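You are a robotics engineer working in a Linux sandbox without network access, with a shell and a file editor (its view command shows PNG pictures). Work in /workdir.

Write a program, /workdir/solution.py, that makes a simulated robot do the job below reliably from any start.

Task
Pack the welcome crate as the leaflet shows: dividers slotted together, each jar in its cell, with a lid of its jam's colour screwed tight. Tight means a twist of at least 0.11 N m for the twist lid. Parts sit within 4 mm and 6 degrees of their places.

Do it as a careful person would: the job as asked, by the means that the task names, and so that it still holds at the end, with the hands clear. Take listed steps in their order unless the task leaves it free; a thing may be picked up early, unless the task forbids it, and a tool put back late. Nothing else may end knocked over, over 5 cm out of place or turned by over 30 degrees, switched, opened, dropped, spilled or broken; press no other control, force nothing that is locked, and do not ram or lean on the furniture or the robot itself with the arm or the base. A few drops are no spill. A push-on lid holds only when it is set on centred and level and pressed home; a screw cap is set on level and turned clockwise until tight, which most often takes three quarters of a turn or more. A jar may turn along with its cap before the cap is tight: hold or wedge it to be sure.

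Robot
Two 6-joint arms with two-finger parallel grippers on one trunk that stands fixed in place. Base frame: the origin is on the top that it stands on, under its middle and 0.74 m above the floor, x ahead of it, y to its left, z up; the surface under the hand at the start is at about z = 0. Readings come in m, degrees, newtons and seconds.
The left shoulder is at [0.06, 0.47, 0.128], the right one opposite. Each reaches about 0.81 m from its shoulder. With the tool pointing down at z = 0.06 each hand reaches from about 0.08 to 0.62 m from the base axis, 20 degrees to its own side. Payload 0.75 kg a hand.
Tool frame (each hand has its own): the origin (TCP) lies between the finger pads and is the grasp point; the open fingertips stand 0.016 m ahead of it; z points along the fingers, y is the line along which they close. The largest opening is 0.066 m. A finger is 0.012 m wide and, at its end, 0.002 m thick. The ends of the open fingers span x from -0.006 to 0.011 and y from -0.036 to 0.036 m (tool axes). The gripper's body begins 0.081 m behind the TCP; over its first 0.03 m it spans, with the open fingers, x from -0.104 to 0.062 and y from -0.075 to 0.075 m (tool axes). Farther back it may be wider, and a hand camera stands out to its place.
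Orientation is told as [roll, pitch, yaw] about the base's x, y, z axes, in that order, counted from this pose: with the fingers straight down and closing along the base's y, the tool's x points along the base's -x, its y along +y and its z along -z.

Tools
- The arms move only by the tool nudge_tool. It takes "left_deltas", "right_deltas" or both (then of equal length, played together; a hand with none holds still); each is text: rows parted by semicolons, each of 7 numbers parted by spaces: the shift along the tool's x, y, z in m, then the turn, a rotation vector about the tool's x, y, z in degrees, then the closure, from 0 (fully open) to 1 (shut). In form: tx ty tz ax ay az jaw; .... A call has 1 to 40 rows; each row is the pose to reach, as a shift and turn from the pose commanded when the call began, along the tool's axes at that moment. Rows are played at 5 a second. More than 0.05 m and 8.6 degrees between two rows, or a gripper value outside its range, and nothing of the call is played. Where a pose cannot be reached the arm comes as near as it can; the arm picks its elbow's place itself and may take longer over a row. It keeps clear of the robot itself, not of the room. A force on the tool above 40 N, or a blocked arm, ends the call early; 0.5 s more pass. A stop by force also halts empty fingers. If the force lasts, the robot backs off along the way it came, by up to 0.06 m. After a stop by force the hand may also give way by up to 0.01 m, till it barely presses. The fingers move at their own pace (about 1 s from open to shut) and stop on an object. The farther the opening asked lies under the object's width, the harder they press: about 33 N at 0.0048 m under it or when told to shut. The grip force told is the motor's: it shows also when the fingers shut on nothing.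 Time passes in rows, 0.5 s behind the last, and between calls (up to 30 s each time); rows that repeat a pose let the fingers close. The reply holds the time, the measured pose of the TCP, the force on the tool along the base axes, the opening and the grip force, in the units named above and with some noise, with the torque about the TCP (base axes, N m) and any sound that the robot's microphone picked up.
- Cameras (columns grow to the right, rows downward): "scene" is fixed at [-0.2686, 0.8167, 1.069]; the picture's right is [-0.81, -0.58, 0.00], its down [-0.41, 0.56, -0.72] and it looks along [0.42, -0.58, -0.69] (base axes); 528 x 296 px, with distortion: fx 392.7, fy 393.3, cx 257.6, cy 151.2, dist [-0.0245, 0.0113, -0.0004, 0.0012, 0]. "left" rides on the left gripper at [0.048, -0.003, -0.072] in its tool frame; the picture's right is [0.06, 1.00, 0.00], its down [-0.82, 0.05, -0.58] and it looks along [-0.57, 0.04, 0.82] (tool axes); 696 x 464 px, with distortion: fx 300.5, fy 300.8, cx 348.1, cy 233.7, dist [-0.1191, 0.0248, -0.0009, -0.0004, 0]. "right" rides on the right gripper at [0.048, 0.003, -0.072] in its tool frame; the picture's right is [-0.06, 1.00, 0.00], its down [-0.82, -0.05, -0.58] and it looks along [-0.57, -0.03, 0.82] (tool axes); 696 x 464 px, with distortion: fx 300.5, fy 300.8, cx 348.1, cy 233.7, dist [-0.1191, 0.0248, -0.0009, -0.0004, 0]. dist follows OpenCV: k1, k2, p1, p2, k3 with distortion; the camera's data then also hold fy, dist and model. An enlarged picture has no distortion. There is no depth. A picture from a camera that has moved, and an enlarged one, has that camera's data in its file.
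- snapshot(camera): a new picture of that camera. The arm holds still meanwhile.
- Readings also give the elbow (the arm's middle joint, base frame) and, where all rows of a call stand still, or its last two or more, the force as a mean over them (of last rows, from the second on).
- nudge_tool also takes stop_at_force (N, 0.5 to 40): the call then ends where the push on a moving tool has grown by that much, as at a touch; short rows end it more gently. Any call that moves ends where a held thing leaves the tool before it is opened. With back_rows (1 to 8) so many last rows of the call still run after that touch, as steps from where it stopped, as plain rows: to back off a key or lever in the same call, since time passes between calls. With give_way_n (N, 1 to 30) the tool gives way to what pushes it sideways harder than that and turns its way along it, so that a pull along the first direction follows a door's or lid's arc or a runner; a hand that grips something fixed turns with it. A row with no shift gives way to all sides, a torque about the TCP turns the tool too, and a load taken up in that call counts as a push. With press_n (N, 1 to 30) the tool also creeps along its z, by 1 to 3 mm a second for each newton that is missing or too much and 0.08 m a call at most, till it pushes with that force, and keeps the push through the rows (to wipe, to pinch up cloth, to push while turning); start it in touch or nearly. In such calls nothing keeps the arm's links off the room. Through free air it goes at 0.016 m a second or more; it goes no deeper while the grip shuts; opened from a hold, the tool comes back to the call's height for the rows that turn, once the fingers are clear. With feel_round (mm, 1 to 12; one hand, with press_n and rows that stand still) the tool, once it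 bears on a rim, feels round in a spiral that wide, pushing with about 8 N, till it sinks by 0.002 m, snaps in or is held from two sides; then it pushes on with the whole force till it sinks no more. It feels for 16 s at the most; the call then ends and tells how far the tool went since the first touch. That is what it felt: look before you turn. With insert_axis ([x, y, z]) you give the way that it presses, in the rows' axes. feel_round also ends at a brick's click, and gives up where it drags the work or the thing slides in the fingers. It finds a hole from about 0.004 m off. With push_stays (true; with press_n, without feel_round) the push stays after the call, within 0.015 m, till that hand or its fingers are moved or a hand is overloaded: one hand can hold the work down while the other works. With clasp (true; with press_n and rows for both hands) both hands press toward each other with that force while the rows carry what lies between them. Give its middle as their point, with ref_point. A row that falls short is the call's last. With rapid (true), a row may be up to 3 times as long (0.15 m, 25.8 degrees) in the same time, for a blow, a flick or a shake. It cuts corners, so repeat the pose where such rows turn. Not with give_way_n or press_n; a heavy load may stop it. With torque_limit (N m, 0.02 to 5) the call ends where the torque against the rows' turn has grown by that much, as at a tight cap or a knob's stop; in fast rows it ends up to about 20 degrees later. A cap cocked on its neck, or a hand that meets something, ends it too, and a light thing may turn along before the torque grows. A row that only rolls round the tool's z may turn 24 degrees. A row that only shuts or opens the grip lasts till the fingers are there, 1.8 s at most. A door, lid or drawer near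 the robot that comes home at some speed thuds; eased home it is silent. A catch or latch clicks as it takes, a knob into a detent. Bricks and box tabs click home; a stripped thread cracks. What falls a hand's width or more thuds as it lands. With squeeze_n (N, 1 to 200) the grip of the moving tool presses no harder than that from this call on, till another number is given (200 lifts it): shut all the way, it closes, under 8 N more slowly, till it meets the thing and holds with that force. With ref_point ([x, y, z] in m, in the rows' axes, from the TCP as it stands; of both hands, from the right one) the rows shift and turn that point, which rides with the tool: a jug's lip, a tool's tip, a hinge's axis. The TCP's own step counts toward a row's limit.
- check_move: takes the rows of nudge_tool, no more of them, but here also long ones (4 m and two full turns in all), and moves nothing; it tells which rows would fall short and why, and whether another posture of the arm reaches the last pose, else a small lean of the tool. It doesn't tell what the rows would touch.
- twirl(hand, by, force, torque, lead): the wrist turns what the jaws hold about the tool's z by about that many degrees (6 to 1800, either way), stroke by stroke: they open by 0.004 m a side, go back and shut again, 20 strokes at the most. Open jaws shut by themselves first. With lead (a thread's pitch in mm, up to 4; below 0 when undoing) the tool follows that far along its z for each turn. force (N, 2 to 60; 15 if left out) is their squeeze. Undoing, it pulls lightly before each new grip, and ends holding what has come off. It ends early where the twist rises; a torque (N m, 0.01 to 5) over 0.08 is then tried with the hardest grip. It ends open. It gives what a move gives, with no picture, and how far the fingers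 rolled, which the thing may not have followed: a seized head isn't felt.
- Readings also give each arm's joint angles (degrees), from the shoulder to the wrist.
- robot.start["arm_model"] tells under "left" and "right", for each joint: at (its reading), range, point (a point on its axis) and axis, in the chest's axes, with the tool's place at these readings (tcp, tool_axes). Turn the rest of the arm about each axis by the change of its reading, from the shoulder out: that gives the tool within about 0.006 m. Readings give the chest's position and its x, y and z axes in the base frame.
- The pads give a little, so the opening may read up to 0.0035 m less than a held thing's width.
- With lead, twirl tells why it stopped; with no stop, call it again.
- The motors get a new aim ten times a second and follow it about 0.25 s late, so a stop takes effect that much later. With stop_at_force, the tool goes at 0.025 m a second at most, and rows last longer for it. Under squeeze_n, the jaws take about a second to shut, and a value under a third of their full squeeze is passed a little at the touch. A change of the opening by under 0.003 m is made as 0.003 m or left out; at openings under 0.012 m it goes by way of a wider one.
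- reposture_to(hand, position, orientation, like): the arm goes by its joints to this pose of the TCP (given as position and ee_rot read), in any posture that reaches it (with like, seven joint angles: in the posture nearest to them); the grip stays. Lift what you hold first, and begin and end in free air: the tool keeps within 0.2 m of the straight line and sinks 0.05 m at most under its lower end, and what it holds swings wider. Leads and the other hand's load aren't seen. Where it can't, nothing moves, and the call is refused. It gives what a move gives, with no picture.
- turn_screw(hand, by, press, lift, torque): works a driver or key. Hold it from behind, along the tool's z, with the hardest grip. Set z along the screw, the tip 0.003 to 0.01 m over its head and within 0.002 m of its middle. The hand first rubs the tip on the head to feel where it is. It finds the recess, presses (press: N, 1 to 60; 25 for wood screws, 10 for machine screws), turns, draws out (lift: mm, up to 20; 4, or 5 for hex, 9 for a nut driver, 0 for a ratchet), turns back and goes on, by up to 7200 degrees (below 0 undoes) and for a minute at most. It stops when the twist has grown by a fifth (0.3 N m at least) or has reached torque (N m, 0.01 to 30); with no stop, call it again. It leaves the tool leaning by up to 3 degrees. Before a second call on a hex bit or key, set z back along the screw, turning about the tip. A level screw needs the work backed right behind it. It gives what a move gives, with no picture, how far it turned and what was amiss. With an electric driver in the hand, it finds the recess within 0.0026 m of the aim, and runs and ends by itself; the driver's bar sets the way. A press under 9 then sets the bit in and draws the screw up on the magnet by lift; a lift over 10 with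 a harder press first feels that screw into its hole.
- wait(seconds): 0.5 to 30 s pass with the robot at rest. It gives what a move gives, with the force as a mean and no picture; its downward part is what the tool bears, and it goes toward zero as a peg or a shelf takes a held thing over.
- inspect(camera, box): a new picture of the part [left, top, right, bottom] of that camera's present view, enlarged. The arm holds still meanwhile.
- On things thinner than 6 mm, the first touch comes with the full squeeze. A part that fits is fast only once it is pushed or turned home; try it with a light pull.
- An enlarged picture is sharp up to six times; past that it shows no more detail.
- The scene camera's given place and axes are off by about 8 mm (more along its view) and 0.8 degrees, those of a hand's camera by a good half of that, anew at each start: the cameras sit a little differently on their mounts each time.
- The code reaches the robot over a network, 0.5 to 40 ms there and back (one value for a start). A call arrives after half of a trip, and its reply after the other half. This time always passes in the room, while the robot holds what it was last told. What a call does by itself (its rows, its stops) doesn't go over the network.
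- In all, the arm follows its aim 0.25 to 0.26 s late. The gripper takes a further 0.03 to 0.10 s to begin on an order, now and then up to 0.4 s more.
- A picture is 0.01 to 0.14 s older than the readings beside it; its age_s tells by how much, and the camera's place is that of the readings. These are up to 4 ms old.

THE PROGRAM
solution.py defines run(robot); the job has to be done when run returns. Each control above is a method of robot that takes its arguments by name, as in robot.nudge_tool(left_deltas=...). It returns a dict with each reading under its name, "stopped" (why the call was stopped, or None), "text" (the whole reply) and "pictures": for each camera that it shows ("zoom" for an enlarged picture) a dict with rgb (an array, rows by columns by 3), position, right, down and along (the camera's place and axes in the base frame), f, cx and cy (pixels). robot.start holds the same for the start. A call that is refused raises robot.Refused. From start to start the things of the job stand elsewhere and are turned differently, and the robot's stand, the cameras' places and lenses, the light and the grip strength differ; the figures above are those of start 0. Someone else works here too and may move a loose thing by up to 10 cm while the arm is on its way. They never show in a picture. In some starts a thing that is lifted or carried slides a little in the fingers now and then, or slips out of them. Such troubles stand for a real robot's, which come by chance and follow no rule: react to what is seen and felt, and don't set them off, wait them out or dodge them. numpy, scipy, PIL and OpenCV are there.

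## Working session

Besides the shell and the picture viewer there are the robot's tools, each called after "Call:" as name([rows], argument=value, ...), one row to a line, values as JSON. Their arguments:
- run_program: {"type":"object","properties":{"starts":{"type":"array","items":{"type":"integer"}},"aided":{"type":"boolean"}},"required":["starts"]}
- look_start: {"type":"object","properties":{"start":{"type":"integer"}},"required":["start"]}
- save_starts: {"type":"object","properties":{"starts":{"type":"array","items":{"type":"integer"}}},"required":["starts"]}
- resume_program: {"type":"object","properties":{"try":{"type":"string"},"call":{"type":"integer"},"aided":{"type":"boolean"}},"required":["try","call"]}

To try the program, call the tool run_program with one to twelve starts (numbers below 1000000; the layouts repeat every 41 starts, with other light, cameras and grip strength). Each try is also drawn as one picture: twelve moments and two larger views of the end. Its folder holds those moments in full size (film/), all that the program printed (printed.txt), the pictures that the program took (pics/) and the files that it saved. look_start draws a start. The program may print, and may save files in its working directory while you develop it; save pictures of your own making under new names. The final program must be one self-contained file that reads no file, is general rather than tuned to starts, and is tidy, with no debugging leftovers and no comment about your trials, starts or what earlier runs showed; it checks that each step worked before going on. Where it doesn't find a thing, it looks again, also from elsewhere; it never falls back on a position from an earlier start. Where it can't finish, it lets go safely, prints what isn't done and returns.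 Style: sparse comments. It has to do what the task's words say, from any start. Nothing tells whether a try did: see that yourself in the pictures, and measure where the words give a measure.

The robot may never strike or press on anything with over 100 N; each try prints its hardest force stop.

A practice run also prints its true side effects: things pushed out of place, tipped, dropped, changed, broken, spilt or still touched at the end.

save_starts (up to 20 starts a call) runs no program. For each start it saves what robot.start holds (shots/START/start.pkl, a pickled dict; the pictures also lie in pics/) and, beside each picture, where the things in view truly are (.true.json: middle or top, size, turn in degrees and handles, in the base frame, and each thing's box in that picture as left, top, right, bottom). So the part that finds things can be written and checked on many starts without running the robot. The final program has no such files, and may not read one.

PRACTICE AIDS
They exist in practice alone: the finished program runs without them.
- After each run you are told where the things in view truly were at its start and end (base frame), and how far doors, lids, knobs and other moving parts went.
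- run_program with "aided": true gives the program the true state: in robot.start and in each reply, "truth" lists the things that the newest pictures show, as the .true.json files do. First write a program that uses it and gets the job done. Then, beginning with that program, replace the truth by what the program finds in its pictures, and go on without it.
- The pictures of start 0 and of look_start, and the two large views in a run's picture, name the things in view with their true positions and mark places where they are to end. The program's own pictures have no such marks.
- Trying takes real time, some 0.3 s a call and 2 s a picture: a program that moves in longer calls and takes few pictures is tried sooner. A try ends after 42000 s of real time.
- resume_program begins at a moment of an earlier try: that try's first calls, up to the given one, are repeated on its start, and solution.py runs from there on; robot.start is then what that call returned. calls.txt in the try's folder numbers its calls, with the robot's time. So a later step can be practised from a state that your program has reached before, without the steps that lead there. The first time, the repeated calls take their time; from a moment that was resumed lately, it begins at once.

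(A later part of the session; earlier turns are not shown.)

```bash
cd /workdir && cat src/50_world.py src/55_room.py src/60_worker.py
```

```text
# ---------------------------------------------------------------- the table's things

class Thing:
    """Something that stands on the table, with the sightings of it at this place."""

    def __init__(self, shape, T):
        self.shape, self.pose, self.sightings = shape, flat(*T[:2, 3], yaw_of(T)), []
        self.kind, self.colour = shape.kind, shape.colour

    @property
    def place(self):
        return self.pose[:3, 3]

    def like(self, T):
        """A sighted pose, set level and turned to this thing's side of its symmetry."""
        return flat(*T[:2, 3], yaw_of(self.pose) - self.miss(T)[5])

    def miss(self, T):
        """The twist from a sighted pose to this thing's, as far as its symmetry lets one tell."""
        extra = yaw_of(T) - yaw_of(self.pose)
        extra -= wrap(extra, self.shape.period) if self.shape.period else 0
        return difference(self.pose @ flat(0, 0, extra), T)


class World:
    """Keeps the things' places and the arms' calibrations in agreement with all sightings."""

    def __init__(self, arms):
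        self.arms, self.things, self.former, self.fingers = arms, [], [], []
        self.slopes = {}

    def of(self, kind, colour=None):
        return [t for t in self.things if t.kind == kind and colour in (None, t.colour)]

    def add(self, sighting, gate):
        near = [t for t in self.of(sighting.shape.kind, sighting.shape.colour)
                if norm(t.miss(sighting.pose) * [1, 1, 0, 0, 0, 0.1]) < gate]
        if not near:
            near = [Thing(sighting.shape, sighting.pose)]
            self.things += near
        thing = min(near, key=lambda t: apart(t.pose, sighting.pose))
        thing.sightings.append(sighting)
        return thing

    def retire(self, thing):
        """The thing has left its place; what was seen of it still calibrates the arms."""
        self.things.remove(thing)
        self.former.append(thing)

    def move(self, thing, T):
        self.former.append(copy(thing))
        thing.pose, thing.sightings = T, []

    def adjust(self, rounds=2):
        things = [t for t in self.things + self.former if t.sightings]
        size = len(CALIBRATION_SPREAD)
        block = {arm: np.arange(size) + k * size for k, arm in enumerate(self.arms)}
        slopes = self.slopes
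        for number in range(rounds):
            prior = np.r_[np.tile(CALIBRATION_SPREAD, len(self.arms)), np.ones(3 * len(things))] ** -2.0
            normal = np.diag(prior)
            pull = prior * np.r_[np.concatenate([a.calibration for a in self.arms]), np.zeros(3 * len(things))]
            softness = 4.0 * 3 ** (rounds - 1 - number)

            def include(sighting, miss, J, columns):
                rest = sighting.gain @ miss + sighting.rest
                sighting.error = norm(rest)
                weight = 1 / (1 + rest @ rest / softness ** 2)
                J = sighting.gain @ J
                normal[np.ix_(columns, columns)] += weight * J.T @ J
                pull[columns] += weight * J.T @ rest

            def carried(slope, lever):
                return -np.r_[slope[:3] + np.cross(slope[3:].T, lever).T, slope[3:]]

            cameras = {}
            for k, thing in enumerate(things):
                own = len(self.arms) * size + 3 * k + np.arange(3)
                for s in thing.sightings:
                    key = s.arm, s.q.tobytes()
                    if key not in cameras:
                        cameras[key] = s.arm.camera_at(s.q)
                    if key not in slopes:
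                        slopes[key] = s.arm.camera_slope(s.q)
                    T = cameras[key] @ s.relative
                    J = np.c_[carried(slopes[key], T[:3, 3] - cameras[key][:3, 3]),
                              np.eye(6)[:, [0, 1, 5]] * [1, 1, thing.shape.period > 0]]
                    include(s, thing.miss(T), J, np.r_[block[s.arm], own])
            for s in self.fingers:
                camera = s.arm.camera_on_hand()
                T = camera @ s.relative
                include(s, difference(np.eye(4), T), carried(np.eye(6), T[:3, 3] - camera[:3, 3]),
                        block[s.arm][MOUNT])
            step = -np.linalg.solve(normal, pull)
            for arm in self.arms:
                arm.calibration = arm.calibration + step[block[arm]]
            for thing, (x, y, yaw) in zip(things, step[len(self.arms) * size:].reshape(-1, 3)):
                thing.pose = nudged(thing.pose, np.array([x, y, 0, 0, 0, yaw]))

    def see_fingers(self, arm, views):
        """Place the camera on the hand by the fingers, which stay dark in all pictures."""
        view = View(dict(views[0].picture, rgb=np.max([v.rgb for v in views], 0)))
        view.arm, view.q, view.camera = arm, None, arm.camera_on_hand()
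        spread = np.array([5 * MM] * 3 + [0.5 * DEG] * 3)
        tries = [Sighting(view, Fingers(), np.eye(4), spread, 5 * MM, start=pose(np.array([x, y, 0]) * MM))
                 for x, y in product((-6, 0, 6), repeat=2)]
        best = max(tries, key=lambda s: s.agrees)
        if best.agrees > 0.7:
            self.fingers.append(best)
        return best.agrees > 0.7


# ---------------------------------------------------------------- free space

CELL = 5 * MM
GRID = np.stack([*np.mgrid[-0.2:0.95:CELL, -0.8:0.8:CELL], np.zeros((230, 320))], -1)
LEAFLET_HALF, LEAFLET_HEIGHT, LEAFLET_SLOPE = np.array([0.097, 0.21]), 0.265, 26 * DEG
WELL_SEEN = 0.48, 50 * DEG
POLE_RADIUS, PLATE_RADIUS, BASE_RADIUS = 0.05, 0.1, 0.06


def hand_points(opening):
    """Points that cover the fingers, the camera and the body, in the tool frame."""
    sections = finger_sections(opening)
    sections = np.concatenate([sections, (sections[:, 1:] + sections[:, :-1]) / 2], 1)
    middles = (sections[:, :, :2] + sections[:, :, 2:]) / 2
    blocks = (((26, -24, -95), (70, 24, -58)), ((-104, -32, -135), (62, 32, -83)),
              ((-30, -75, -125), (30, 75, -81)), ((-45, -45, -230), (45, 45, -135)))
    return np.concatenate([sections.reshape(-1, 3), middles.reshape(-1, 3)] + [
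        np.r_[corners(low, high), box_edges(low, high, 25)[0]] * MM for low, high in blocks])


def outside(excess):
    """Signed distance from how far a point lies beyond each pair of faces."""
    return norm(np.maximum(excess, 0)) + np.minimum(excess.max(-1), 0)


def from_cylinder(points, centre, radius, height):
    return outside(np.stack([norm(points[..., :2] - centre[:2]) - radius, points[..., 2] - height], -1))


def from_block(points, T, half, height):
    return outside(np.abs(apply(inverse(T), points)) - np.r_[half, height])


def from_thing(points, thing):
    if thing.kind == "crate":
        gaps = [from_cylinder(points, apply(thing.pose, (*cell, 0)), JAR_RADIUS, FLOOR + JAR_HEIGHT + 4 * MM)
                for cell in thing.shape.jars]
        return np.min(gaps + [from_block(points, thing.pose, CRATE_HALF, CRATE_HEIGHT)], 0)
    if thing.kind == "rack":
        gaps = [from_block(points, thing.pose @ flat(0, slot * RACK_PITCH), (length / 2, THICK / 2), CRATE_HEIGHT)
                for slot, length in thing.shape.holds.items()]
        return np.min(gaps + [from_block(points, thing.pose, (0.042, 0.057), RACK_TOP)], 0)
    if thing.kind == "jar":
        return np.minimum(from_cylinder(points, thing.place, JAR_RADIUS, 0.052),
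                          from_cylinder(points, thing.place, LID_RADIUS, JAR_HEIGHT + 3 * MM))
    return from_cylinder(points, thing.place, LID_RADIUS, LID_HEIGHT)


class Room:
    """Where the table is bare, and how near points come to what stands on it."""

    def __init__(self, world):
        self.world, self.leaflet = world, None
        self.bare = np.zeros(GRID.shape[:2], np.float32)
        self.unseen = np.ones(GRID.shape[:2])

    def take_in(self, view):
        pixels = view.pixels(GRID)
        shown = (view.at(view.clear, pixels) > 0) & in_range(view, GRID, 0.75, 68 * DEG)
        self.bare = np.maximum(self.bare, view.likeness("table", pixels) * shown)
        self.unseen[shown & in_range(view, GRID, *WELL_SEEN)] *= 0.3

    def forget(self, place, radius, urgency):
        near = norm(GRID[..., :2] - place[:2]) < radius
        self.bare[near], self.unseen[near] = 0, urgency

    def vacate(self, place, radius=0.04):
        self.bare[norm(GRID[..., :2] - place[:2]) < radius] = 1

    def worth_a_look(self):
        """For each spot in reach, how much reason there is to search it."""
        stretch = np.min([norm(GRID - arm.shoulder * [1, 1, 0]) for arm in self.world.arms], 0)
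        free = (stretch < 0.75) & (GRID[..., 0] > 0) & (self.gaps(GRID + EZ * 5 * MM) > 0.012)
        return self.unseen * free * cv2.blur(1 - self.bare, (5, 5)) ** 2

    def find_leaflet(self):
        """The leaflet faces the robot; its foot is a wide notch in the bare table."""
        half = 52
        x, y = np.mgrid[-half:half + 1, -half:half + 1] * CELL
        best = 0.0
        for yaw in np.arange(-30, 31, 1.5) * DEG:
            local = np.stack([x, y], -1) @ rz(yaw)[:2, :2]
            depth = (np.abs(local) - LEAFLET_HALF).max(-1)
            front = (local[..., 0] < 0.02) * 1.0
            inner, outer = (front * (depth * side > 0) * (depth * side < 0.02) for side in (-1, 1))
            score = (cv2.filter2D(1 - self.bare, -1, inner / inner.sum())
                     * cv2.filter2D(self.bare, -1, outer / outer.sum()))
            if score.max() > best:
                best, T = score.max(), flat(*GRID.reshape(-1, 3)[score.argmax(), :2], yaw)
        self.leaflet = T if best > 0.55 else None

    def from_robot(self, points):
        gaps = [from_cylinder(points, np.zeros(2), POLE_RADIUS, 1.0)]
        for arm in self.world.arms:
            gaps += [from_cylinder(points, arm.shoulder, PLATE_RADIUS, 0.02),
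                     from_cylinder(points, arm.shoulder, BASE_RADIUS, 0.17)]
        return np.min(gaps, 0)

    def from_leaflet(self, points):
        if self.leaflet is None:
            return 0.54 + points[..., 2] / 2 - points[..., 0]
        x, y, z = np.moveaxis(apply(inverse(self.leaflet), points), -1, 0)
        face = z * np.sin(LEAFLET_SLOPE) - (x + LEAFLET_HALF[0]) * np.cos(LEAFLET_SLOPE)
        wedge = outside(np.stack([face, np.abs(y) - LEAFLET_HALF[1], z - LEAFLET_HEIGHT], -1))
        return np.minimum(wedge, LEAFLET_HALF[0] + 0.03 - x) - 8 * MM

    def gaps(self, points, ignore=()):
        """Each point's distance from everything but the table, true up to a hand's breadth."""
        low, high = (pick(points.reshape(-1, 3), 0)[:2] for pick in (np.min, np.max))
        near = [t for t in self.world.things if t not in ignore
                and norm(np.clip(t.place[:2], low, high) - t.place[:2]) < t.shape.size + 0.08]
        return np.min([self.from_robot(points), self.from_leaflet(points)]
                      + [from_thing(points, t) for t in near], 0)


# ---------------------------------------------------------------- moving and looking

TRAVEL_HEIGHT, OVERVIEW_HEIGHT = 0.175, 0.2
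# Postures of the right arm, mirrored for the left: heading, reach, roll, lean, height.
PARK = (10, .28, 0, 0, .26)
SURVEY = ((10, .25, -110, 0, .28), (20, .33, -45, 12, .3), (45, .36, 0, 8, .3), (60, .36, 35, 0, .26),
          (45, .38, 80, 0, .3), (45, .3, 150, 0, .3))
SEARCH = list(product(range(-45, 91, 15), (.24, .36, .48), range(-150, 151, 50), (0, 18), (.25,)))
NEARBY = np.array([8 * MM, 8 * MM, 1 * MM, 0.2 * DEG, 0.2 * DEG, 4 * DEG])


def posture(arm, heading, reach, roll, lean, height):
    place = arm.shoulder * [1, 1, 0] + rz(arm.side * heading * DEG) @ [reach, 0, height]
    return pose(place, hand_down(arm.side * (heading + roll) * DEG, lean * DEG))


def within_reach(arm, T):
    """T, drawn toward the shoulder as far as it takes to reach it."""
    inward = -rz(arm.heading(T[:3, 3]))[:, 0]
    for step in np.arange(0, 0.25, 0.003):
        if arm.slack(backed(T, HAND)[:3, 3] + inward * step) > 2 * MM:
            return shifted(T, inward * step)
    return T


def rising(arm, T, height):
    return [within_reach(arm, P) for P in line(T, raised(T, max(height, 0)), 0.02)]


class Worker:
    """Moves one hand at a time over the table and keeps track of what its camera sees."""

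    def __init__(self, robot):
        self.link = Link(robot)
        self.arms = [Arm(self.link, name) for name in ("left", "right")]
        self.world = World(self.arms)
        self.room = Room(self.world)
        self.contents, self.stock = Crate(), Rack()
        self.parked = set()
        self.sample_view = {arm: View(robot.start["pictures"][arm.name], arm) for arm in self.arms}

    @property
    def crate(self):
        return self.only("crate")

    def only(self, kind):
        if not self.world.of(kind):
            raise Trouble(f"the {kind} is not in sight")
        return max(self.world.of(kind), key=lambda t: len(t.sightings))

    def shapes(self):
        shapes = [self.contents] + [kind(jam) for kind in (Jar, Lid) for jam in JAMS]
        return shapes + [self.stock] * bool(self.stock.holds)

    def gap(self, poses, points, ignore=()):
        return self.room.gaps(np.concatenate([apply(T, points) for T in poses]), ignore).min()

    def route(self, arm, goal):
        """A way to goal: up, across clear of everything, and down."""
        start = arm.hand
        if apart(start, goal) < 0.012 and norm(difference(goal, start)[3:]) < 8 * DEG:
            return line(start, goal)
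        up, down = (rising(arm, T, TRAVEL_HEIGHT - T[2, 3]) for T in (start, goal))
        first, last = up[-1], down[-1]
        points = np.r_[hand_points(arm.width), arm.carried]

        def inner(T):
            place = arm.shoulder * [1, 1, 0] + rz(arm.heading(T[:3, 3])) @ [0.3, 0, 0.22]
            return pose(place, T[:3, :3] if arm.held_width else hand_down(yaw_and_swing(T[:3, :3])[0]))

        needed = min(0.025, self.gap([first, last], points) - 2 * MM)
        for stops in ([first, last], [first, inner(first), last], [first, inner(last), last],
                      [first, inner(first), inner(last), last]):
            across = [within_reach(arm, T) for a, b in zip(stops, stops[1:]) for T in arm.arc(a, b)]
            if min(map(arm.margin, across)) > -DEG and self.gap(across, points) > needed:
                break
        return up + across + down[-2::-1] + [goal]

    def swing(self, arm):
        """The lean that the hand has to keep for its load to stay upright."""
        return turn(yaw_and_swing(arm.hand[:3, :3])[1]) if arm.held_width else np.eye(3)

    def free_arms(self):
        return [arm for arm in self.arms if not arm.held_width]

    def make_way_for(self, arm):
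        for other in self.arms:
            if other is not arm:
                self.park(other)

    def travel(self, arm, goal):
        self.make_way_for(arm)
        self.parked.discard(arm)
        self.go(arm, goal)

    def go(self, arm, goal):
        for _ in range(3):
            if arm.adrift:
                arm.follow(rising(arm, arm.hand, 0.16 - arm.hand[2, 3]))
                arm.resync()
            if arm.follow(self.route(arm, goal)) and norm(difference(goal, arm.hand)[:3]) < 0.012:
                return
            arm.adrift = True
        raise Trouble(f"the {arm.name} arm could not get to {np.round(goal[:3, 3], 2)}")

    def park(self, arm):
        if arm not in self.parked:
            T = posture(arm, *PARK)
            self.go(arm, pose(T[:3, 3], rz(yaw_of(T @ pose(R=DOWN))) @ self.swing(arm) @ DOWN))
            arm.resync()
            self.parked.add(arm)

    def picture(self, arm):
        """A picture taken with the arm at rest."""
        for _ in range(4):
            before = arm.hand
            self.link.call("wait", seconds=0.5)
            if norm(difference(arm.hand, before) * [1, 1, 1, .2, .2, .2]) < 0.5 * MM:
                break
        return View(self.link.call("snapshot", camera=arm.name)["pictures"][arm.name], arm)

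    def survey(self):
        views = []
        for arm in self.arms:
            arm.resync()
            self.park(arm)
        for arm in self.arms:
            for entry in SURVEY:
                self.travel(arm, posture(arm, *entry))
                views.append(self.picture(arm))
            if not self.world.see_fingers(arm, views[-len(SURVEY):]):
                print(f"The {arm.name} camera shows its fingers badly.")
        self.world.adjust()
        for gate, rounds in ((0.065, 5), (0.025, 4)):
            self.world.things, self.world.slopes = [], {}
            for view in views:
                view.refresh()
                for sighting in sight_all(view, self.shapes()):
                    self.world.add(sighting, gate)
            self.world.adjust(rounds)
        for view in views:
            view.refresh()
            self.room.take_in(view)
        self.room.find_leaflet()

    def search(self, satisfied):
        """Look where the table is least known, until satisfied."""
        for number in range(24):
            if satisfied():
                return
            if number == 12:
                self.room.forget(np.zeros(2), np.inf, 1)
            worth = cv2.blur(self.room.worth_a_look(), (3, 3))[::3, ::3]
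            spots, worth = GRID[::3, ::3][worth > 1e-3] + EZ * 0.02, worth[worth > 1e-3]
            options = []
            for arm, entry in product(self.free_arms(), SEARCH) if len(spots) else ():
                T = posture(arm, *entry)
                if arm.margin(T) > 3 * DEG:
                    view = self.sample_view[arm].moved_to(T)
                    options.append((worth[view.shows(spots) & in_range(view, spots, *WELL_SEEN)].sum(), arm, T))
            for _, arm, T in sorted(options, key=lambda option: -option[0]):
                if self.gap([T], hand_points(OPEN)) > 0.04:
                    arm.jaw = 0.0
                    self.travel(arm, T)
                    self.notice(self.picture(arm))
                    note("search", arm.name, T[:3, 3], _)  #D
                    break

    def notice(self, view, apart_from=None):
        """Take in the jars and lids that the picture shows, and forget those that are gone."""
        self.room.take_in(view)
        shapes = [shape for shape in self.shapes() if not (shape.period and self.world.of(shape.kind))]
        for sighting in sight_all(view, shapes):
            place = sighting.pose[:3, 3]
            if (view.shows([place + EZ * sighting.shape.level], view.clear)[0]
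                    and self.room.from_leaflet(place) > -0.01
                    and all(from_thing(place, crate) > 0 for crate in self.world.of("crate"))
                    and (apart_from is None or apart(sighting.pose, apart_from.pose) > 0.02)):
                self.world.add(sighting, 0.015)
        for thing in self.world.things[:]:
            spots = apply(thing.pose, ring(0.012, thing.shape.level, 12)[0])
            if (not thing.shape.period and thing is not apart_from and in_range(view, thing.place, *WELL_SEEN)
                    and view.shows(spots, view.clear).all()
                    and view.likeness("table", view.pixels(spots)).min() > 0.8):
                self.lose(thing)
        self.world.adjust(1)

    def lose(self, thing):
        note("LOST", thing.kind, thing.colour, thing.place)  #D
        self.world.retire(thing)
        self.room.forget(thing.place, 0.15, 30)

    def unhidden(self, view, thing):
        """The part of the picture in which nothing known stands before the thing."""
        mask = view.clear.copy()
        jars = [t.pose for t in self.world.of("jar") if t is not thing]
        if thing.kind == "crate":
            jars += [thing.pose @ flat(*cell, 0, FLOOR) for cell in self.contents.jars]
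        for T in jars if thing.shape.period else ():
            outline = apply(T, np.r_[ring(0.029, 0.04, 16)[0], ring(0.029, 0.07, 16)[0]])
            if ((outline - view.eye) @ view.camera[:3, 2]).min() > 0.02:
                view.fill(mask, outline, 0)
        return mask

    def measure(self, view, thing, guess=None):
        """Where the picture shows a known thing, or None."""
        guess = thing.pose if guess is None else guess
        clear = self.unhidden(view, thing)
        sighting = Sighting(view, thing.shape, guess, NEARBY, 9 * MM, clear=clear)
        if sighting.agrees < 0.65:
            note("poor fit", thing.kind, sighting.agrees, sighting.seen)  #D
            others = [t for t in self.world.of(thing.kind) if t is not thing]
            found = [s.pose for s in sight(view, thing.shape) if apart(s.pose, guess) < 0.14
                     and all(apart(s.pose, t.pose) > 0.02 for t in others)]
            if not found:
                return None
            guess = thing.like(min(found, key=lambda T: apart(T, guess)))
            sighting = Sighting(view, thing.shape, guess, NEARBY, 4 * MM, clear=clear)
            if sighting.agrees < 0.65:
                return None
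        miss = thing.miss(sighting.pose)
        note("measure", thing.kind, "%.2f %.2f" % (sighting.agrees, sighting.seen), miss[:3] * 1e3, miss[5] / DEG, "doubt", sighting.doubt[[0, 1, 5]] * [1e3, 1e3, 57])  #D
        if norm(miss[:2]) > 5 * MM or abs(miss[5]) > 2 * DEG:
            self.world.move(thing, thing.like(sighting.pose))
        thing.sightings.append(sighting)
        self.world.adjust(1)
        view.refresh()
        return thing.like(view.camera @ sighting.relative)

    def overview_poses(self, arm, thing):
        """Poses that put a whole end or side of the thing at the top of the picture, best first."""
        options = []
        for quarter in range(4):
            yaw = yaw_of(thing.pose) + quarter * np.pi / 2
            R = rz(yaw) @ self.swing(arm) @ DOWN
            edge = thing.place - rz(yaw)[:, 0] * thing.shape.high[quarter % 2] + EZ * thing.shape.level
            spot = edge - R @ [0.042, 0, 0]
            wanted = pose(spot + R[:, 2] * (OVERVIEW_HEIGHT - spot[2]) / R[2, 2], R)
            T = within_reach(arm, wanted)
            if arm.margin(T) > 0 and self.gap([T], np.r_[hand_points(arm.width), arm.carried]) > 0.02:
                options.append((apart(T, wanted) * 25 + abs(arm.joints_for(T)[5]) / 2 - quarter % 2, T))
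        return [T for _, T in sorted(options, key=lambda option: option[0])]

    def overview(self, arm, thing):
        """Look at the whole thing from above: the picture and where it shows the thing."""
        for _ in range(2):
            before = thing.pose
            for T in self.overview_poses(arm, thing)[:3]:
                self.travel(arm, T)
                view = self.picture(arm)
                found = self.measure(view, thing)
                if found is not None:
                    break
            else:
                self.lose(thing)
                raise Trouble(f"the {thing.kind} is no longer where it was")
            if apart(found, before) < 0.03:
                break
        return view, found
```

```bash
cd /workdir && cat src/65_plan.py src/80_packer.py
```

```text
# ---------------------------------------------------------------- choosing grasps and places

CELLS = {jam: [(column * PITCH, side * PITCH / 2) for side in (1, -1)] for column, jam in zip((-1, 0, 1), JAMS)}
DIVIDER_PLACES = ((LONG, flat(0, 0, 0, FLOOR)), (SHORT, flat(-PITCH / 2, 0, np.pi / 2, FLOOR)),
                  (SHORT, flat(PITCH / 2, 0, np.pi / 2, FLOOR)))
PINCH = 12 * MM
YAWS = np.arange(0, 360, 15) * DEG
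RELAY_COST, DRAG_COST = 9, 14


class Grasp:
    """A way to take a thing: the arm, and its hand's pose in the thing's frame."""

    def __init__(self, arm, point, yaw, lean, opening, pad=2 * MM):
        R = hand_down(yaw, lean * DEG)
        self.arm, self.point, self.lean, self.opening = arm, point, lean, opening
        self.local = pose(point - R @ [pad, 0, PINCH], R)
        self.cost, self.shape, self.cell = abs(lean) / 5, None, None


def in_slot(slot):
    return flat(0, slot * RACK_PITCH, 0, RACK_FLOOR)


def bulk(shape):
    """Points that cover a thing, in its own frame."""
    if shape.period:
        return np.r_[corners(shape.low, shape.high), box_edges(shape.low, shape.high, 0.012)[0]]
    return np.r_[ring(JAR_RADIUS, 0, 16)[0], ring(JAR_RADIUS, shape.high[2], 16)[0]]


def wrist_over(point, height):
    return np.asarray(point) * [1, 1, 0] + EZ * (height + HAND)


def strain(slack):
    """The cost of working with so little of the arm's reach to spare."""
    return 1000 * (slack < 4 * MM) + 3 * np.clip(1 - slack / 0.04, 0, 1)


class Planner(Worker):
    """Chooses among the ways to take, carry and set down things."""

    hold = None

    def rate(self, arm, T, points, ignore, rise):
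        """The cost of having the hand at T and rising from there; inf if it cannot."""
        margin = min(arm.margin(T), arm.margin(raised(T, rise)))
        if margin < DEG or apply(T, points)[:, 2].min() < -0.5 * MM:
            return np.inf
        gap = self.gap([T, raised(T, 0.03), backed(T, 0.04)], points, ignore)
        if gap < 1.5 * MM:
            return np.inf
        return max(12 - gap / MM, 0) + max(2 - margin / (10 * DEG), 0) + abs(arm.joints_for(T)[5]) / 2

    def allowed(self, arm, poses):
        """Near the robot's own body, ask it whether the hand may go through these poses."""
        points = np.concatenate([apply(T, hand_points(OPEN)) for T in poses])
        if self.room.from_robot(points).min() > 0.05:
            return True
        self.make_way_for(arm)
        return arm.may_follow(self.route(arm, poses[0]) + poses)

    def rated(self, grasps, T, thing, rise):
        for grasp in grasps:
            grasp.cost += self.rate(grasp.arm, T @ grasp.local, hand_points(grasp.opening), [thing], rise)
        return sorted((g for g in grasps if np.isfinite(g.cost)), key=lambda g: g.cost)

    def divider_grasps(self, slot):
        rack, grasps = self.only("rack"), []
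        for arm, yaw, lean, side in product(self.free_arms(), (0, np.pi), (0, 10, -10, 20, -20), (1, -1)):
            for along in (0, 0.048) if self.stock.holds[slot] == LONG else (0.029 if lean else 0.022,):
                grasps.append(Grasp(arm, np.array([side * along, 0, 0.018 + abs(lean) * 0.12 * MM]), yaw, lean, 0.026))
                grasps[-1].cost += along * 80
        return self.rated(grasps, rack.pose @ in_slot(slot), rack, 0.045)

    def round_grasps(self, thing):
        height, pad, leans = (0.0615, 2 * MM, 30) if thing.kind == "jar" else (0.0095, 0.5 * MM, 40)
        grasps = [Grasp(arm, EZ * height, yaw, lean, 0.062, pad)
                  for arm, yaw, lean in product(self.free_arms(), YAWS, range(-leans, leans + 1, 10))]
        return self.rated(grasps, thing.pose, thing, 0.025)

    def placements(self, grasp, shape, T, ignore, rise):
        """The poses for a held thing at T that its symmetry allows, best first."""
        points = np.r_[hand_points(0.054 if not shape.period else 0.022), apply(inverse(grasp.local), bulk(shape))]
        poses = [T @ flat(0, 0, yaw) for yaw in ((0, np.pi) if shape.period else YAWS)]
        costs = [self.rate(grasp.arm, raised(P @ grasp.local, 3 * MM), points, ignore, rise) for P in poses]
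        return [poses[k] for k in np.argsort(costs) if np.isfinite(costs[k])]

    def placement(self, grasp, shape, T, ignore, rise):
        for P in self.placements(grasp, shape, T, ignore, rise)[:6]:
            if self.allowed(grasp.arm, [raised(P @ grasp.local, rise), P @ grasp.local]):
                return P
        raise Trouble(f"the {grasp.arm.name} arm cannot get the {shape.kind} to its place")

    def free_rolls(self, arm, point):
        """The widest range of the wrist's roll that is clear with the hand upright at point."""
        rolls = np.arange(-156, 157, 12) * DEG
        points = hand_points(0.054)
        free = [np.isfinite(self.rate(arm, T, points, self.world.of("crate"), 0.018))
                and self.room.from_robot(apply(T, points)).min() > 0.012
                for T in (rolled_to(arm, point, roll) for roll in rolls)]
        edges = np.flatnonzero(np.diff(np.r_[0, free, 0])).reshape(-1, 2)
        first, last = max(edges, key=lambda edge: edge[1] - edge[0], default=(0, 1))
        return rolls[first], rolls[last - 1]

    def goes_straight(self, grasp, shape, cell):
        """Whether a jar or lid taken this way can be brought to its cell without a new grip."""
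        T = self.crate.pose @ flat(*cell, 0, FLOOR)
        if shape.kind == "jar":
            return bool(self.placements(grasp, shape, T, [self.crate], 0.05))
        return not grasp.lean and np.diff(self.free_rolls(grasp.arm, T[:3, 3] + EZ * 0.083))[0] > 60 * DEG

    def spare_place(self, grasp, shape, takers, ignore=(), crate_way=()):
        """A roomy spot of bare table for a held thing, from which one of the takers can have it."""
        spots = GRID[::2, ::2][cv2.blur(self.room.bare, (15, 15))[::2, ::2] > 0.7]
        room = np.min([self.room.gaps(spots + EZ * 0.01, ignore)]
                      + [from_block(spots, T, CRATE_HALF + 0.01, 1) for T in crate_way], 0)
        body = np.minimum(self.room.from_robot(spots + EZ * 0.1), self.room.from_leaflet(spots + EZ * 0.1))
        spare = np.max([arm.slack(wrist_over(spots, shape.high[2] + 0.04)) for arm in takers], 0)
        own = grasp.arm.slack(wrist_over(spots, shape.high[2] + 0.04)) + abs(grasp.lean) * 3 * MM
        cost = (strain(spare) + strain(own) + np.maximum(0.075 - room, 0) * 200 + np.maximum(0.12 - body, 0) * 100
                + norm(spots - self.crate.place) * 5 + 1000 * (room < 0.042))
        for k in np.argsort(cost)[:40:4]:
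            if cost[k] < 1000 and self.placements(grasp, shape, flat(*spots[k, :2]), ignore, 0.025):
                return flat(*spots[k, :2]), cost[k]
        return None, np.inf

    def takers(self, cell):
        wrist = wrist_over(apply(self.crate.pose, (*cell, 0)), 0.105)
        best = max(arm.slack(wrist) for arm in self.arms)
        return [arm for arm in self.arms if arm.slack(wrist) >= min(best, 0.015)]

    def plan_round(self, thing, cell):
        """The best grasp of a jar or lid, and whether it has to be handed on over the table."""
        detours, options = {}, []
        for grasp in self.round_grasps(thing):
            key = grasp.arm, grasp.lean
            if key not in detours:
                detours[key] = 0 if cell is None or self.goes_straight(grasp, thing.shape, cell) else (
                    RELAY_COST + self.spare_place(grasp, thing.shape, self.takers(cell), [thing])[1])
            options.append((grasp.cost + detours[key], grasp, detours[key] > 0))
        for cost, grasp, relay in sorted(options, key=lambda option: option[0])[:30]:
            T = thing.pose @ grasp.local
            if np.isfinite(cost) and self.allowed(grasp.arm, [backed(T, 0.06), T]):
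                return grasp, relay
        raise Trouble(f"no hand can get at the {thing.colour} {thing.kind}")

    def pairing_costs(self, crates, kind, jam):
        """For each way to share out these things to their cells, its cost at each pose of the crate."""
        cells = [cell for cell in CELLS[jam] if cell not in getattr(self.contents, kind + "s")]
        things = (self.world.of(kind, jam) + [None] * 2)[:max(len(cells), len(self.world.of(kind, jam)))]
        lean = 0.05 * (kind == "jar")

        def cost(thing, cell):
            wrists = wrist_over(crates[:, :3] @ (*cell, 0, 1), 0.11 + lean / 2)
            return np.min([strain(arm.slack(wrists) + lean) + RELAY_COST * (
                thing is not None and arm.slack(wrist_over(thing.place, 0.05 + lean)) + lean < 0)
                for arm in self.arms], 0)

        return {pairs: sum((cost(*pair) for pair in pairs), np.zeros(len(crates)))
                for pairs in (tuple(zip(order, cells)) for order in permutations(things))}

    def staging_costs(self, crates):
        """What the rest of the job would cost with the crate at each of these poses."""
        total = 4 * np.clip(np.sin(np.arctan2(crates[:, 1, 0], crates[:, 0, 0])) * 4, 0, 1)
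        for kind, jam in product(("jar", "lid"), JAMS):
            total = total + np.min(list(self.pairing_costs(crates, kind, jam).values()), 0)
        for cell in (cell for cells in CELLS.values() for cell in cells if cell not in self.contents.lids):
            from_pole = norm((crates[:, :2] @ (*cell, 0, 1)))
            total = total + 1000 * (from_pole < 0.14) + np.clip(0.19 - from_pole, 0, 1) * 400
        choices = [[self.hold]] if self.hold and self.hold.shape.kind == "divider" else []
        choices += [self.divider_grasps(slot) for slot in sorted(self.stock.holds, reverse=True)]
        for grasps, (_, place) in zip(choices, DIVIDER_PLACES[len(self.contents.dividers):]):
            wrists = [(g, backed(raised(place @ flat(0, 0, yaw) @ g.local, 0.075), HAND)[:, 3])
                      for g in grasps for yaw in (0, np.pi)]
            if wrists:
                total = total + np.min([g.cost + strain(g.arm.slack(crates[:, :3] @ w)) for g, w in wrists], 0)
        return total

    def wall_grasps(self):
        walls = [((x, np.sign(y) * (CRATE_HALF[1] - WALL / 2)), 0, (x, y)) for x, y in sum(CELLS.values(), [])]
        walls += [((np.sign(x) * (CRATE_HALF[0] - WALL / 2), y), np.pi / 2, (x, y)) for _, _, (x, y) in walls if x]
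        grasps = [Grasp(arm, np.r_[point, 0.028], yaw + flip, lean, 0.03)
                  for arm, (point, yaw, cell), flip, lean in product(self.free_arms(), walls, (0, np.pi), (0, 15, -15))
                  if cell not in self.contents.jars]
        for grasp in grasps:
            grasp.cost += norm(grasp.local[:2, 3]) * 40
        return self.rated(grasps, self.crate.pose, self.crate, 0.03)

    def plan_drag(self):
        """A grasp, a better place to slide the crate to and the things in its way; None to leave it."""
        crate, loose = self.crate, self.world.of("jar") + self.world.of("lid")
        shifts = np.array(list(product(*[np.arange(-0.2, 0.201, 0.01)] * 2, np.arange(-90, 91, 15) * DEG)))
        crates = np.array([flat(*crate.place[:2] + shift[:2], yaw_of(crate.pose) + shift[2]) for shift in shifts])
        blocking = np.zeros((len(loose), len(shifts)), bool)
        for (k, thing), share in product(enumerate(loose), np.linspace(1 / 8, 1, 8)):
            x, y = (thing.place[:2] - crate.place[:2] - share * shifts[:, :2]).T
            yaw = yaw_of(crate.pose) + share * shifts[:, 2]
            local = np.c_[x * np.cos(yaw) + y * np.sin(yaw), y * np.cos(yaw) - x * np.sin(yaw)]
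            blocking[k] |= outside(np.abs(local) - CRATE_HALF) < JAR_RADIUS + 0.006 + 0.012 * share
        costs = self.staging_costs(np.r_[crates, [crate.pose]])
        costs = (costs[:-1] - costs[-1] + DRAG_COST + 40 * norm(shifts[:, :2]) + 3 * np.abs(shifts[:, 2])
                 + DRAG_COST * blocking.sum(0))
        outline = bulk(crate.shape)
        needed = min(0.02, self.gap([crate.pose], outline, [crate] + loose) - 3 * MM)
        grasps = self.wall_grasps()
        for k in np.argsort(costs)[:np.sum(costs < 0)]:
            if self.gap([crates[k]], outline, [crate] + loose) < needed:
                continue
            way = line(crate.pose, crates[k], 0.008)
            if self.gap(way, outline, [crate] + loose) < needed / 2:
                continue
            blockers = [thing for thing, blocks in zip(loose, blocking[:, k]) if blocks]
            for grasp in grasps:
                hands = [T @ grasp.local for T in way]
                if (all(grasp.arm.margin(T) > 2 * DEG for T in [raised(hands[-1], 0.03)] + hands)
                        and self.gap(hands, hand_points(grasp.opening), [crate] + blockers) > 0.01
                        and self.allowed(grasp.arm, [crate.pose @ grasp.local] + hands)):
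                    return grasp, crates[k], blockers
        return None


def rolled_to(arm, point, roll):
    """The upright hand at point, with about this roll of the wrist."""
    return pose(point, hand_down(arm.heading(point) - roll))


# ---------------------------------------------------------------- the job

ATTEMPTS = 7


class Packer(Handler):
    """Goes through the leaflet's steps, and takes up again any that did not work."""

    def __init__(self, robot):
        super().__init__(robot)
        self.staged_at, self.loose_lid, self.free_twist = None, None, {}

    def open_cells(self, kind, jam):
        return [cell for cell in CELLS[jam] if cell not in getattr(self.contents, kind + "s")]

    def missing(self):
        names = [kind for kind in ("crate", "rack")[:1 + bool(self.stock.holds)] if not self.world.of(kind)]
        held = self.hold and (self.hold.shape.kind, self.hold.shape.colour)
        for kind, jam in product(("jar", "lid"), JAMS):
            if len(self.world.of(kind, jam)) + (held == (kind, jam)) < len(self.open_cells(kind, jam)):
                names.append(f"{jam} {kind}")
        return names

    def take_stock(self):
        self.search(lambda: not self.missing())
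        if self.missing():
            raise Trouble("not found: " + ", ".join(self.missing()))

    def stage_crate(self):
        """Slide the crate to where the arms can work in it, unless it stands well enough."""
        crate = self.crate
        if self.staged_at is not None and norm(difference(crate.pose, self.staged_at) * [1, 1, 0, 0, 0, .1]) < 0.03:
            return
        if not self.contents.jars:
            facings = np.array([crate.pose, crate.pose @ flat(0, 0, np.pi)])
            crate.pose = facings[self.staging_costs(facings).argmin()]
        plan = self.plan_drag()
        note("stage", crate.place, yaw_of(crate.pose) / DEG, self.staging_costs(crate.pose[None]), plan and (plan[0].arm.name, plan[1][:2, 3], yaw_of(plan[1]) / DEG, len(plan[2])))  #D
        if plan:
            grasp, goal, blockers = plan
            if blockers and self.hold:
                return
            for thing in blockers:
                self.take(thing, self.plan_round(thing, None)[0])
                self.set_aside(self.arms, line(crate.pose, goal, 0.02))
            self.drag(grasp, goal)
        self.staged_at = crate.pose

    def pack_divider(self, number):
        place = DIVIDER_PLACES[number][1]
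        if not self.hold:
            self.take_divider(place)
        arm = self.hold.arm
        self.insert_divider(place)
        self.contents.dividers.append(place)
        arm.jaw = 0.0
        self.overview(arm, self.crate)

    def fetch(self, kind, jam):
        """Get a jar or lid into a hand that can bring it to a cell; that cell."""
        for _ in range(4):
            if self.hold:
                shape = self.hold.shape
                wanted = (shape.kind, shape.colour) == (kind, jam)
                cells = sorted(self.open_cells(kind, jam), key=lambda cell: cell != self.hold.cell)
                if wanted and self.goes_straight(self.hold, shape, cells[0]):
                    return cells[0]
                self.set_aside(self.takers(cells[0]) if wanted else self.arms)
            costs = self.pairing_costs(self.crate.pose[None], kind, jam)
            thing, cell = min(costs, key=lambda pairs: costs[pairs][0])[0]
            grasp = self.plan_round(thing, cell)[0]
            grasp.cell = cell
            self.take(thing, grasp)
        raise Trouble(f"no hand can bring the {jam} {kind} to its cell")

    def pack_jar(self, jam):
        cell = self.fetch("jar", jam)
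        arm = self.hold.arm
        self.insert_jar(cell)
        self.contents.jars.append(cell)
        arm.jaw = 0.0
        self.jar_in(self.picture(arm), cell)
        self.overview(arm, self.crate)

    def pack_lid(self, jam):
        if not self.loose_lid:
            cell = self.fetch("lid", jam)
            arm = self.hold.arm
            self.loose_lid = arm, *self.screw_on(cell)
            self.contents.lids.append(cell)
        arm = self.loose_lid[0]
        self.tighten(*self.loose_lid)
        self.loose_lid = None
        arm.jaw = 0.0
        self.overview(arm, self.crate)

    def steps(self):
        """What is left to do, in the leaflet's order."""
        contents = self.contents
        steps = [(f"divider {k + 1}", self.pack_divider, k) for k in range(len(contents.dividers), 3)]
        steps += [(f"{jam} jar", self.pack_jar, jam) for jam in JAMS for _ in self.open_cells("jar", jam)]
        steps += [("tightening a lid", self.pack_lid, None)] * bool(self.loose_lid)
        return steps + [(f"{jam} lid", self.pack_lid, jam) for jam in JAMS for _ in self.open_cells("lid", jam)]

    def pack(self):
        failures, left = 0, len(self.steps())
        while self.steps() and failures < ATTEMPTS:
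            name, step, argument = self.steps()[0]
            note("=====", name, "t", self.link.last["clock"]); checkpoint(self)  #D
            try:
                self.take_stock()
                self.stage_crate()
                step(argument)
                note("done", name, true_crate())  #D
            except Trouble as trouble:
                print(f"{name}: {trouble}")
                note("TROUBLE", name, trouble)  #D
                failures += 1
                if self.hold and not self.hold.arm.held_width:
                    self.room.forget(self.hold.arm.hand[:3, 3], 0.2, 30)
                    self.hold = None
            if len(self.steps()) < left:
                failures, left = 0, len(self.steps())

    def finish(self):
        """Put down what is still held, and take the hands away."""
        if self.hold:
            try:
                self.set_aside(self.arms)
            except Trouble as trouble:
                print(trouble)
        for arm in self.arms:
            self.park(arm)


def run(robot):
    packer = Packer(robot)
    for part in (packer.survey, packer.pack, packer.finish):
        try:
            part()
        except Trouble as trouble:
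            print(trouble)
    undone = [name for name, _, _ in packer.steps()]
    print("Not done: " + ", ".join(undone) if undone else "The crate is packed.")
```

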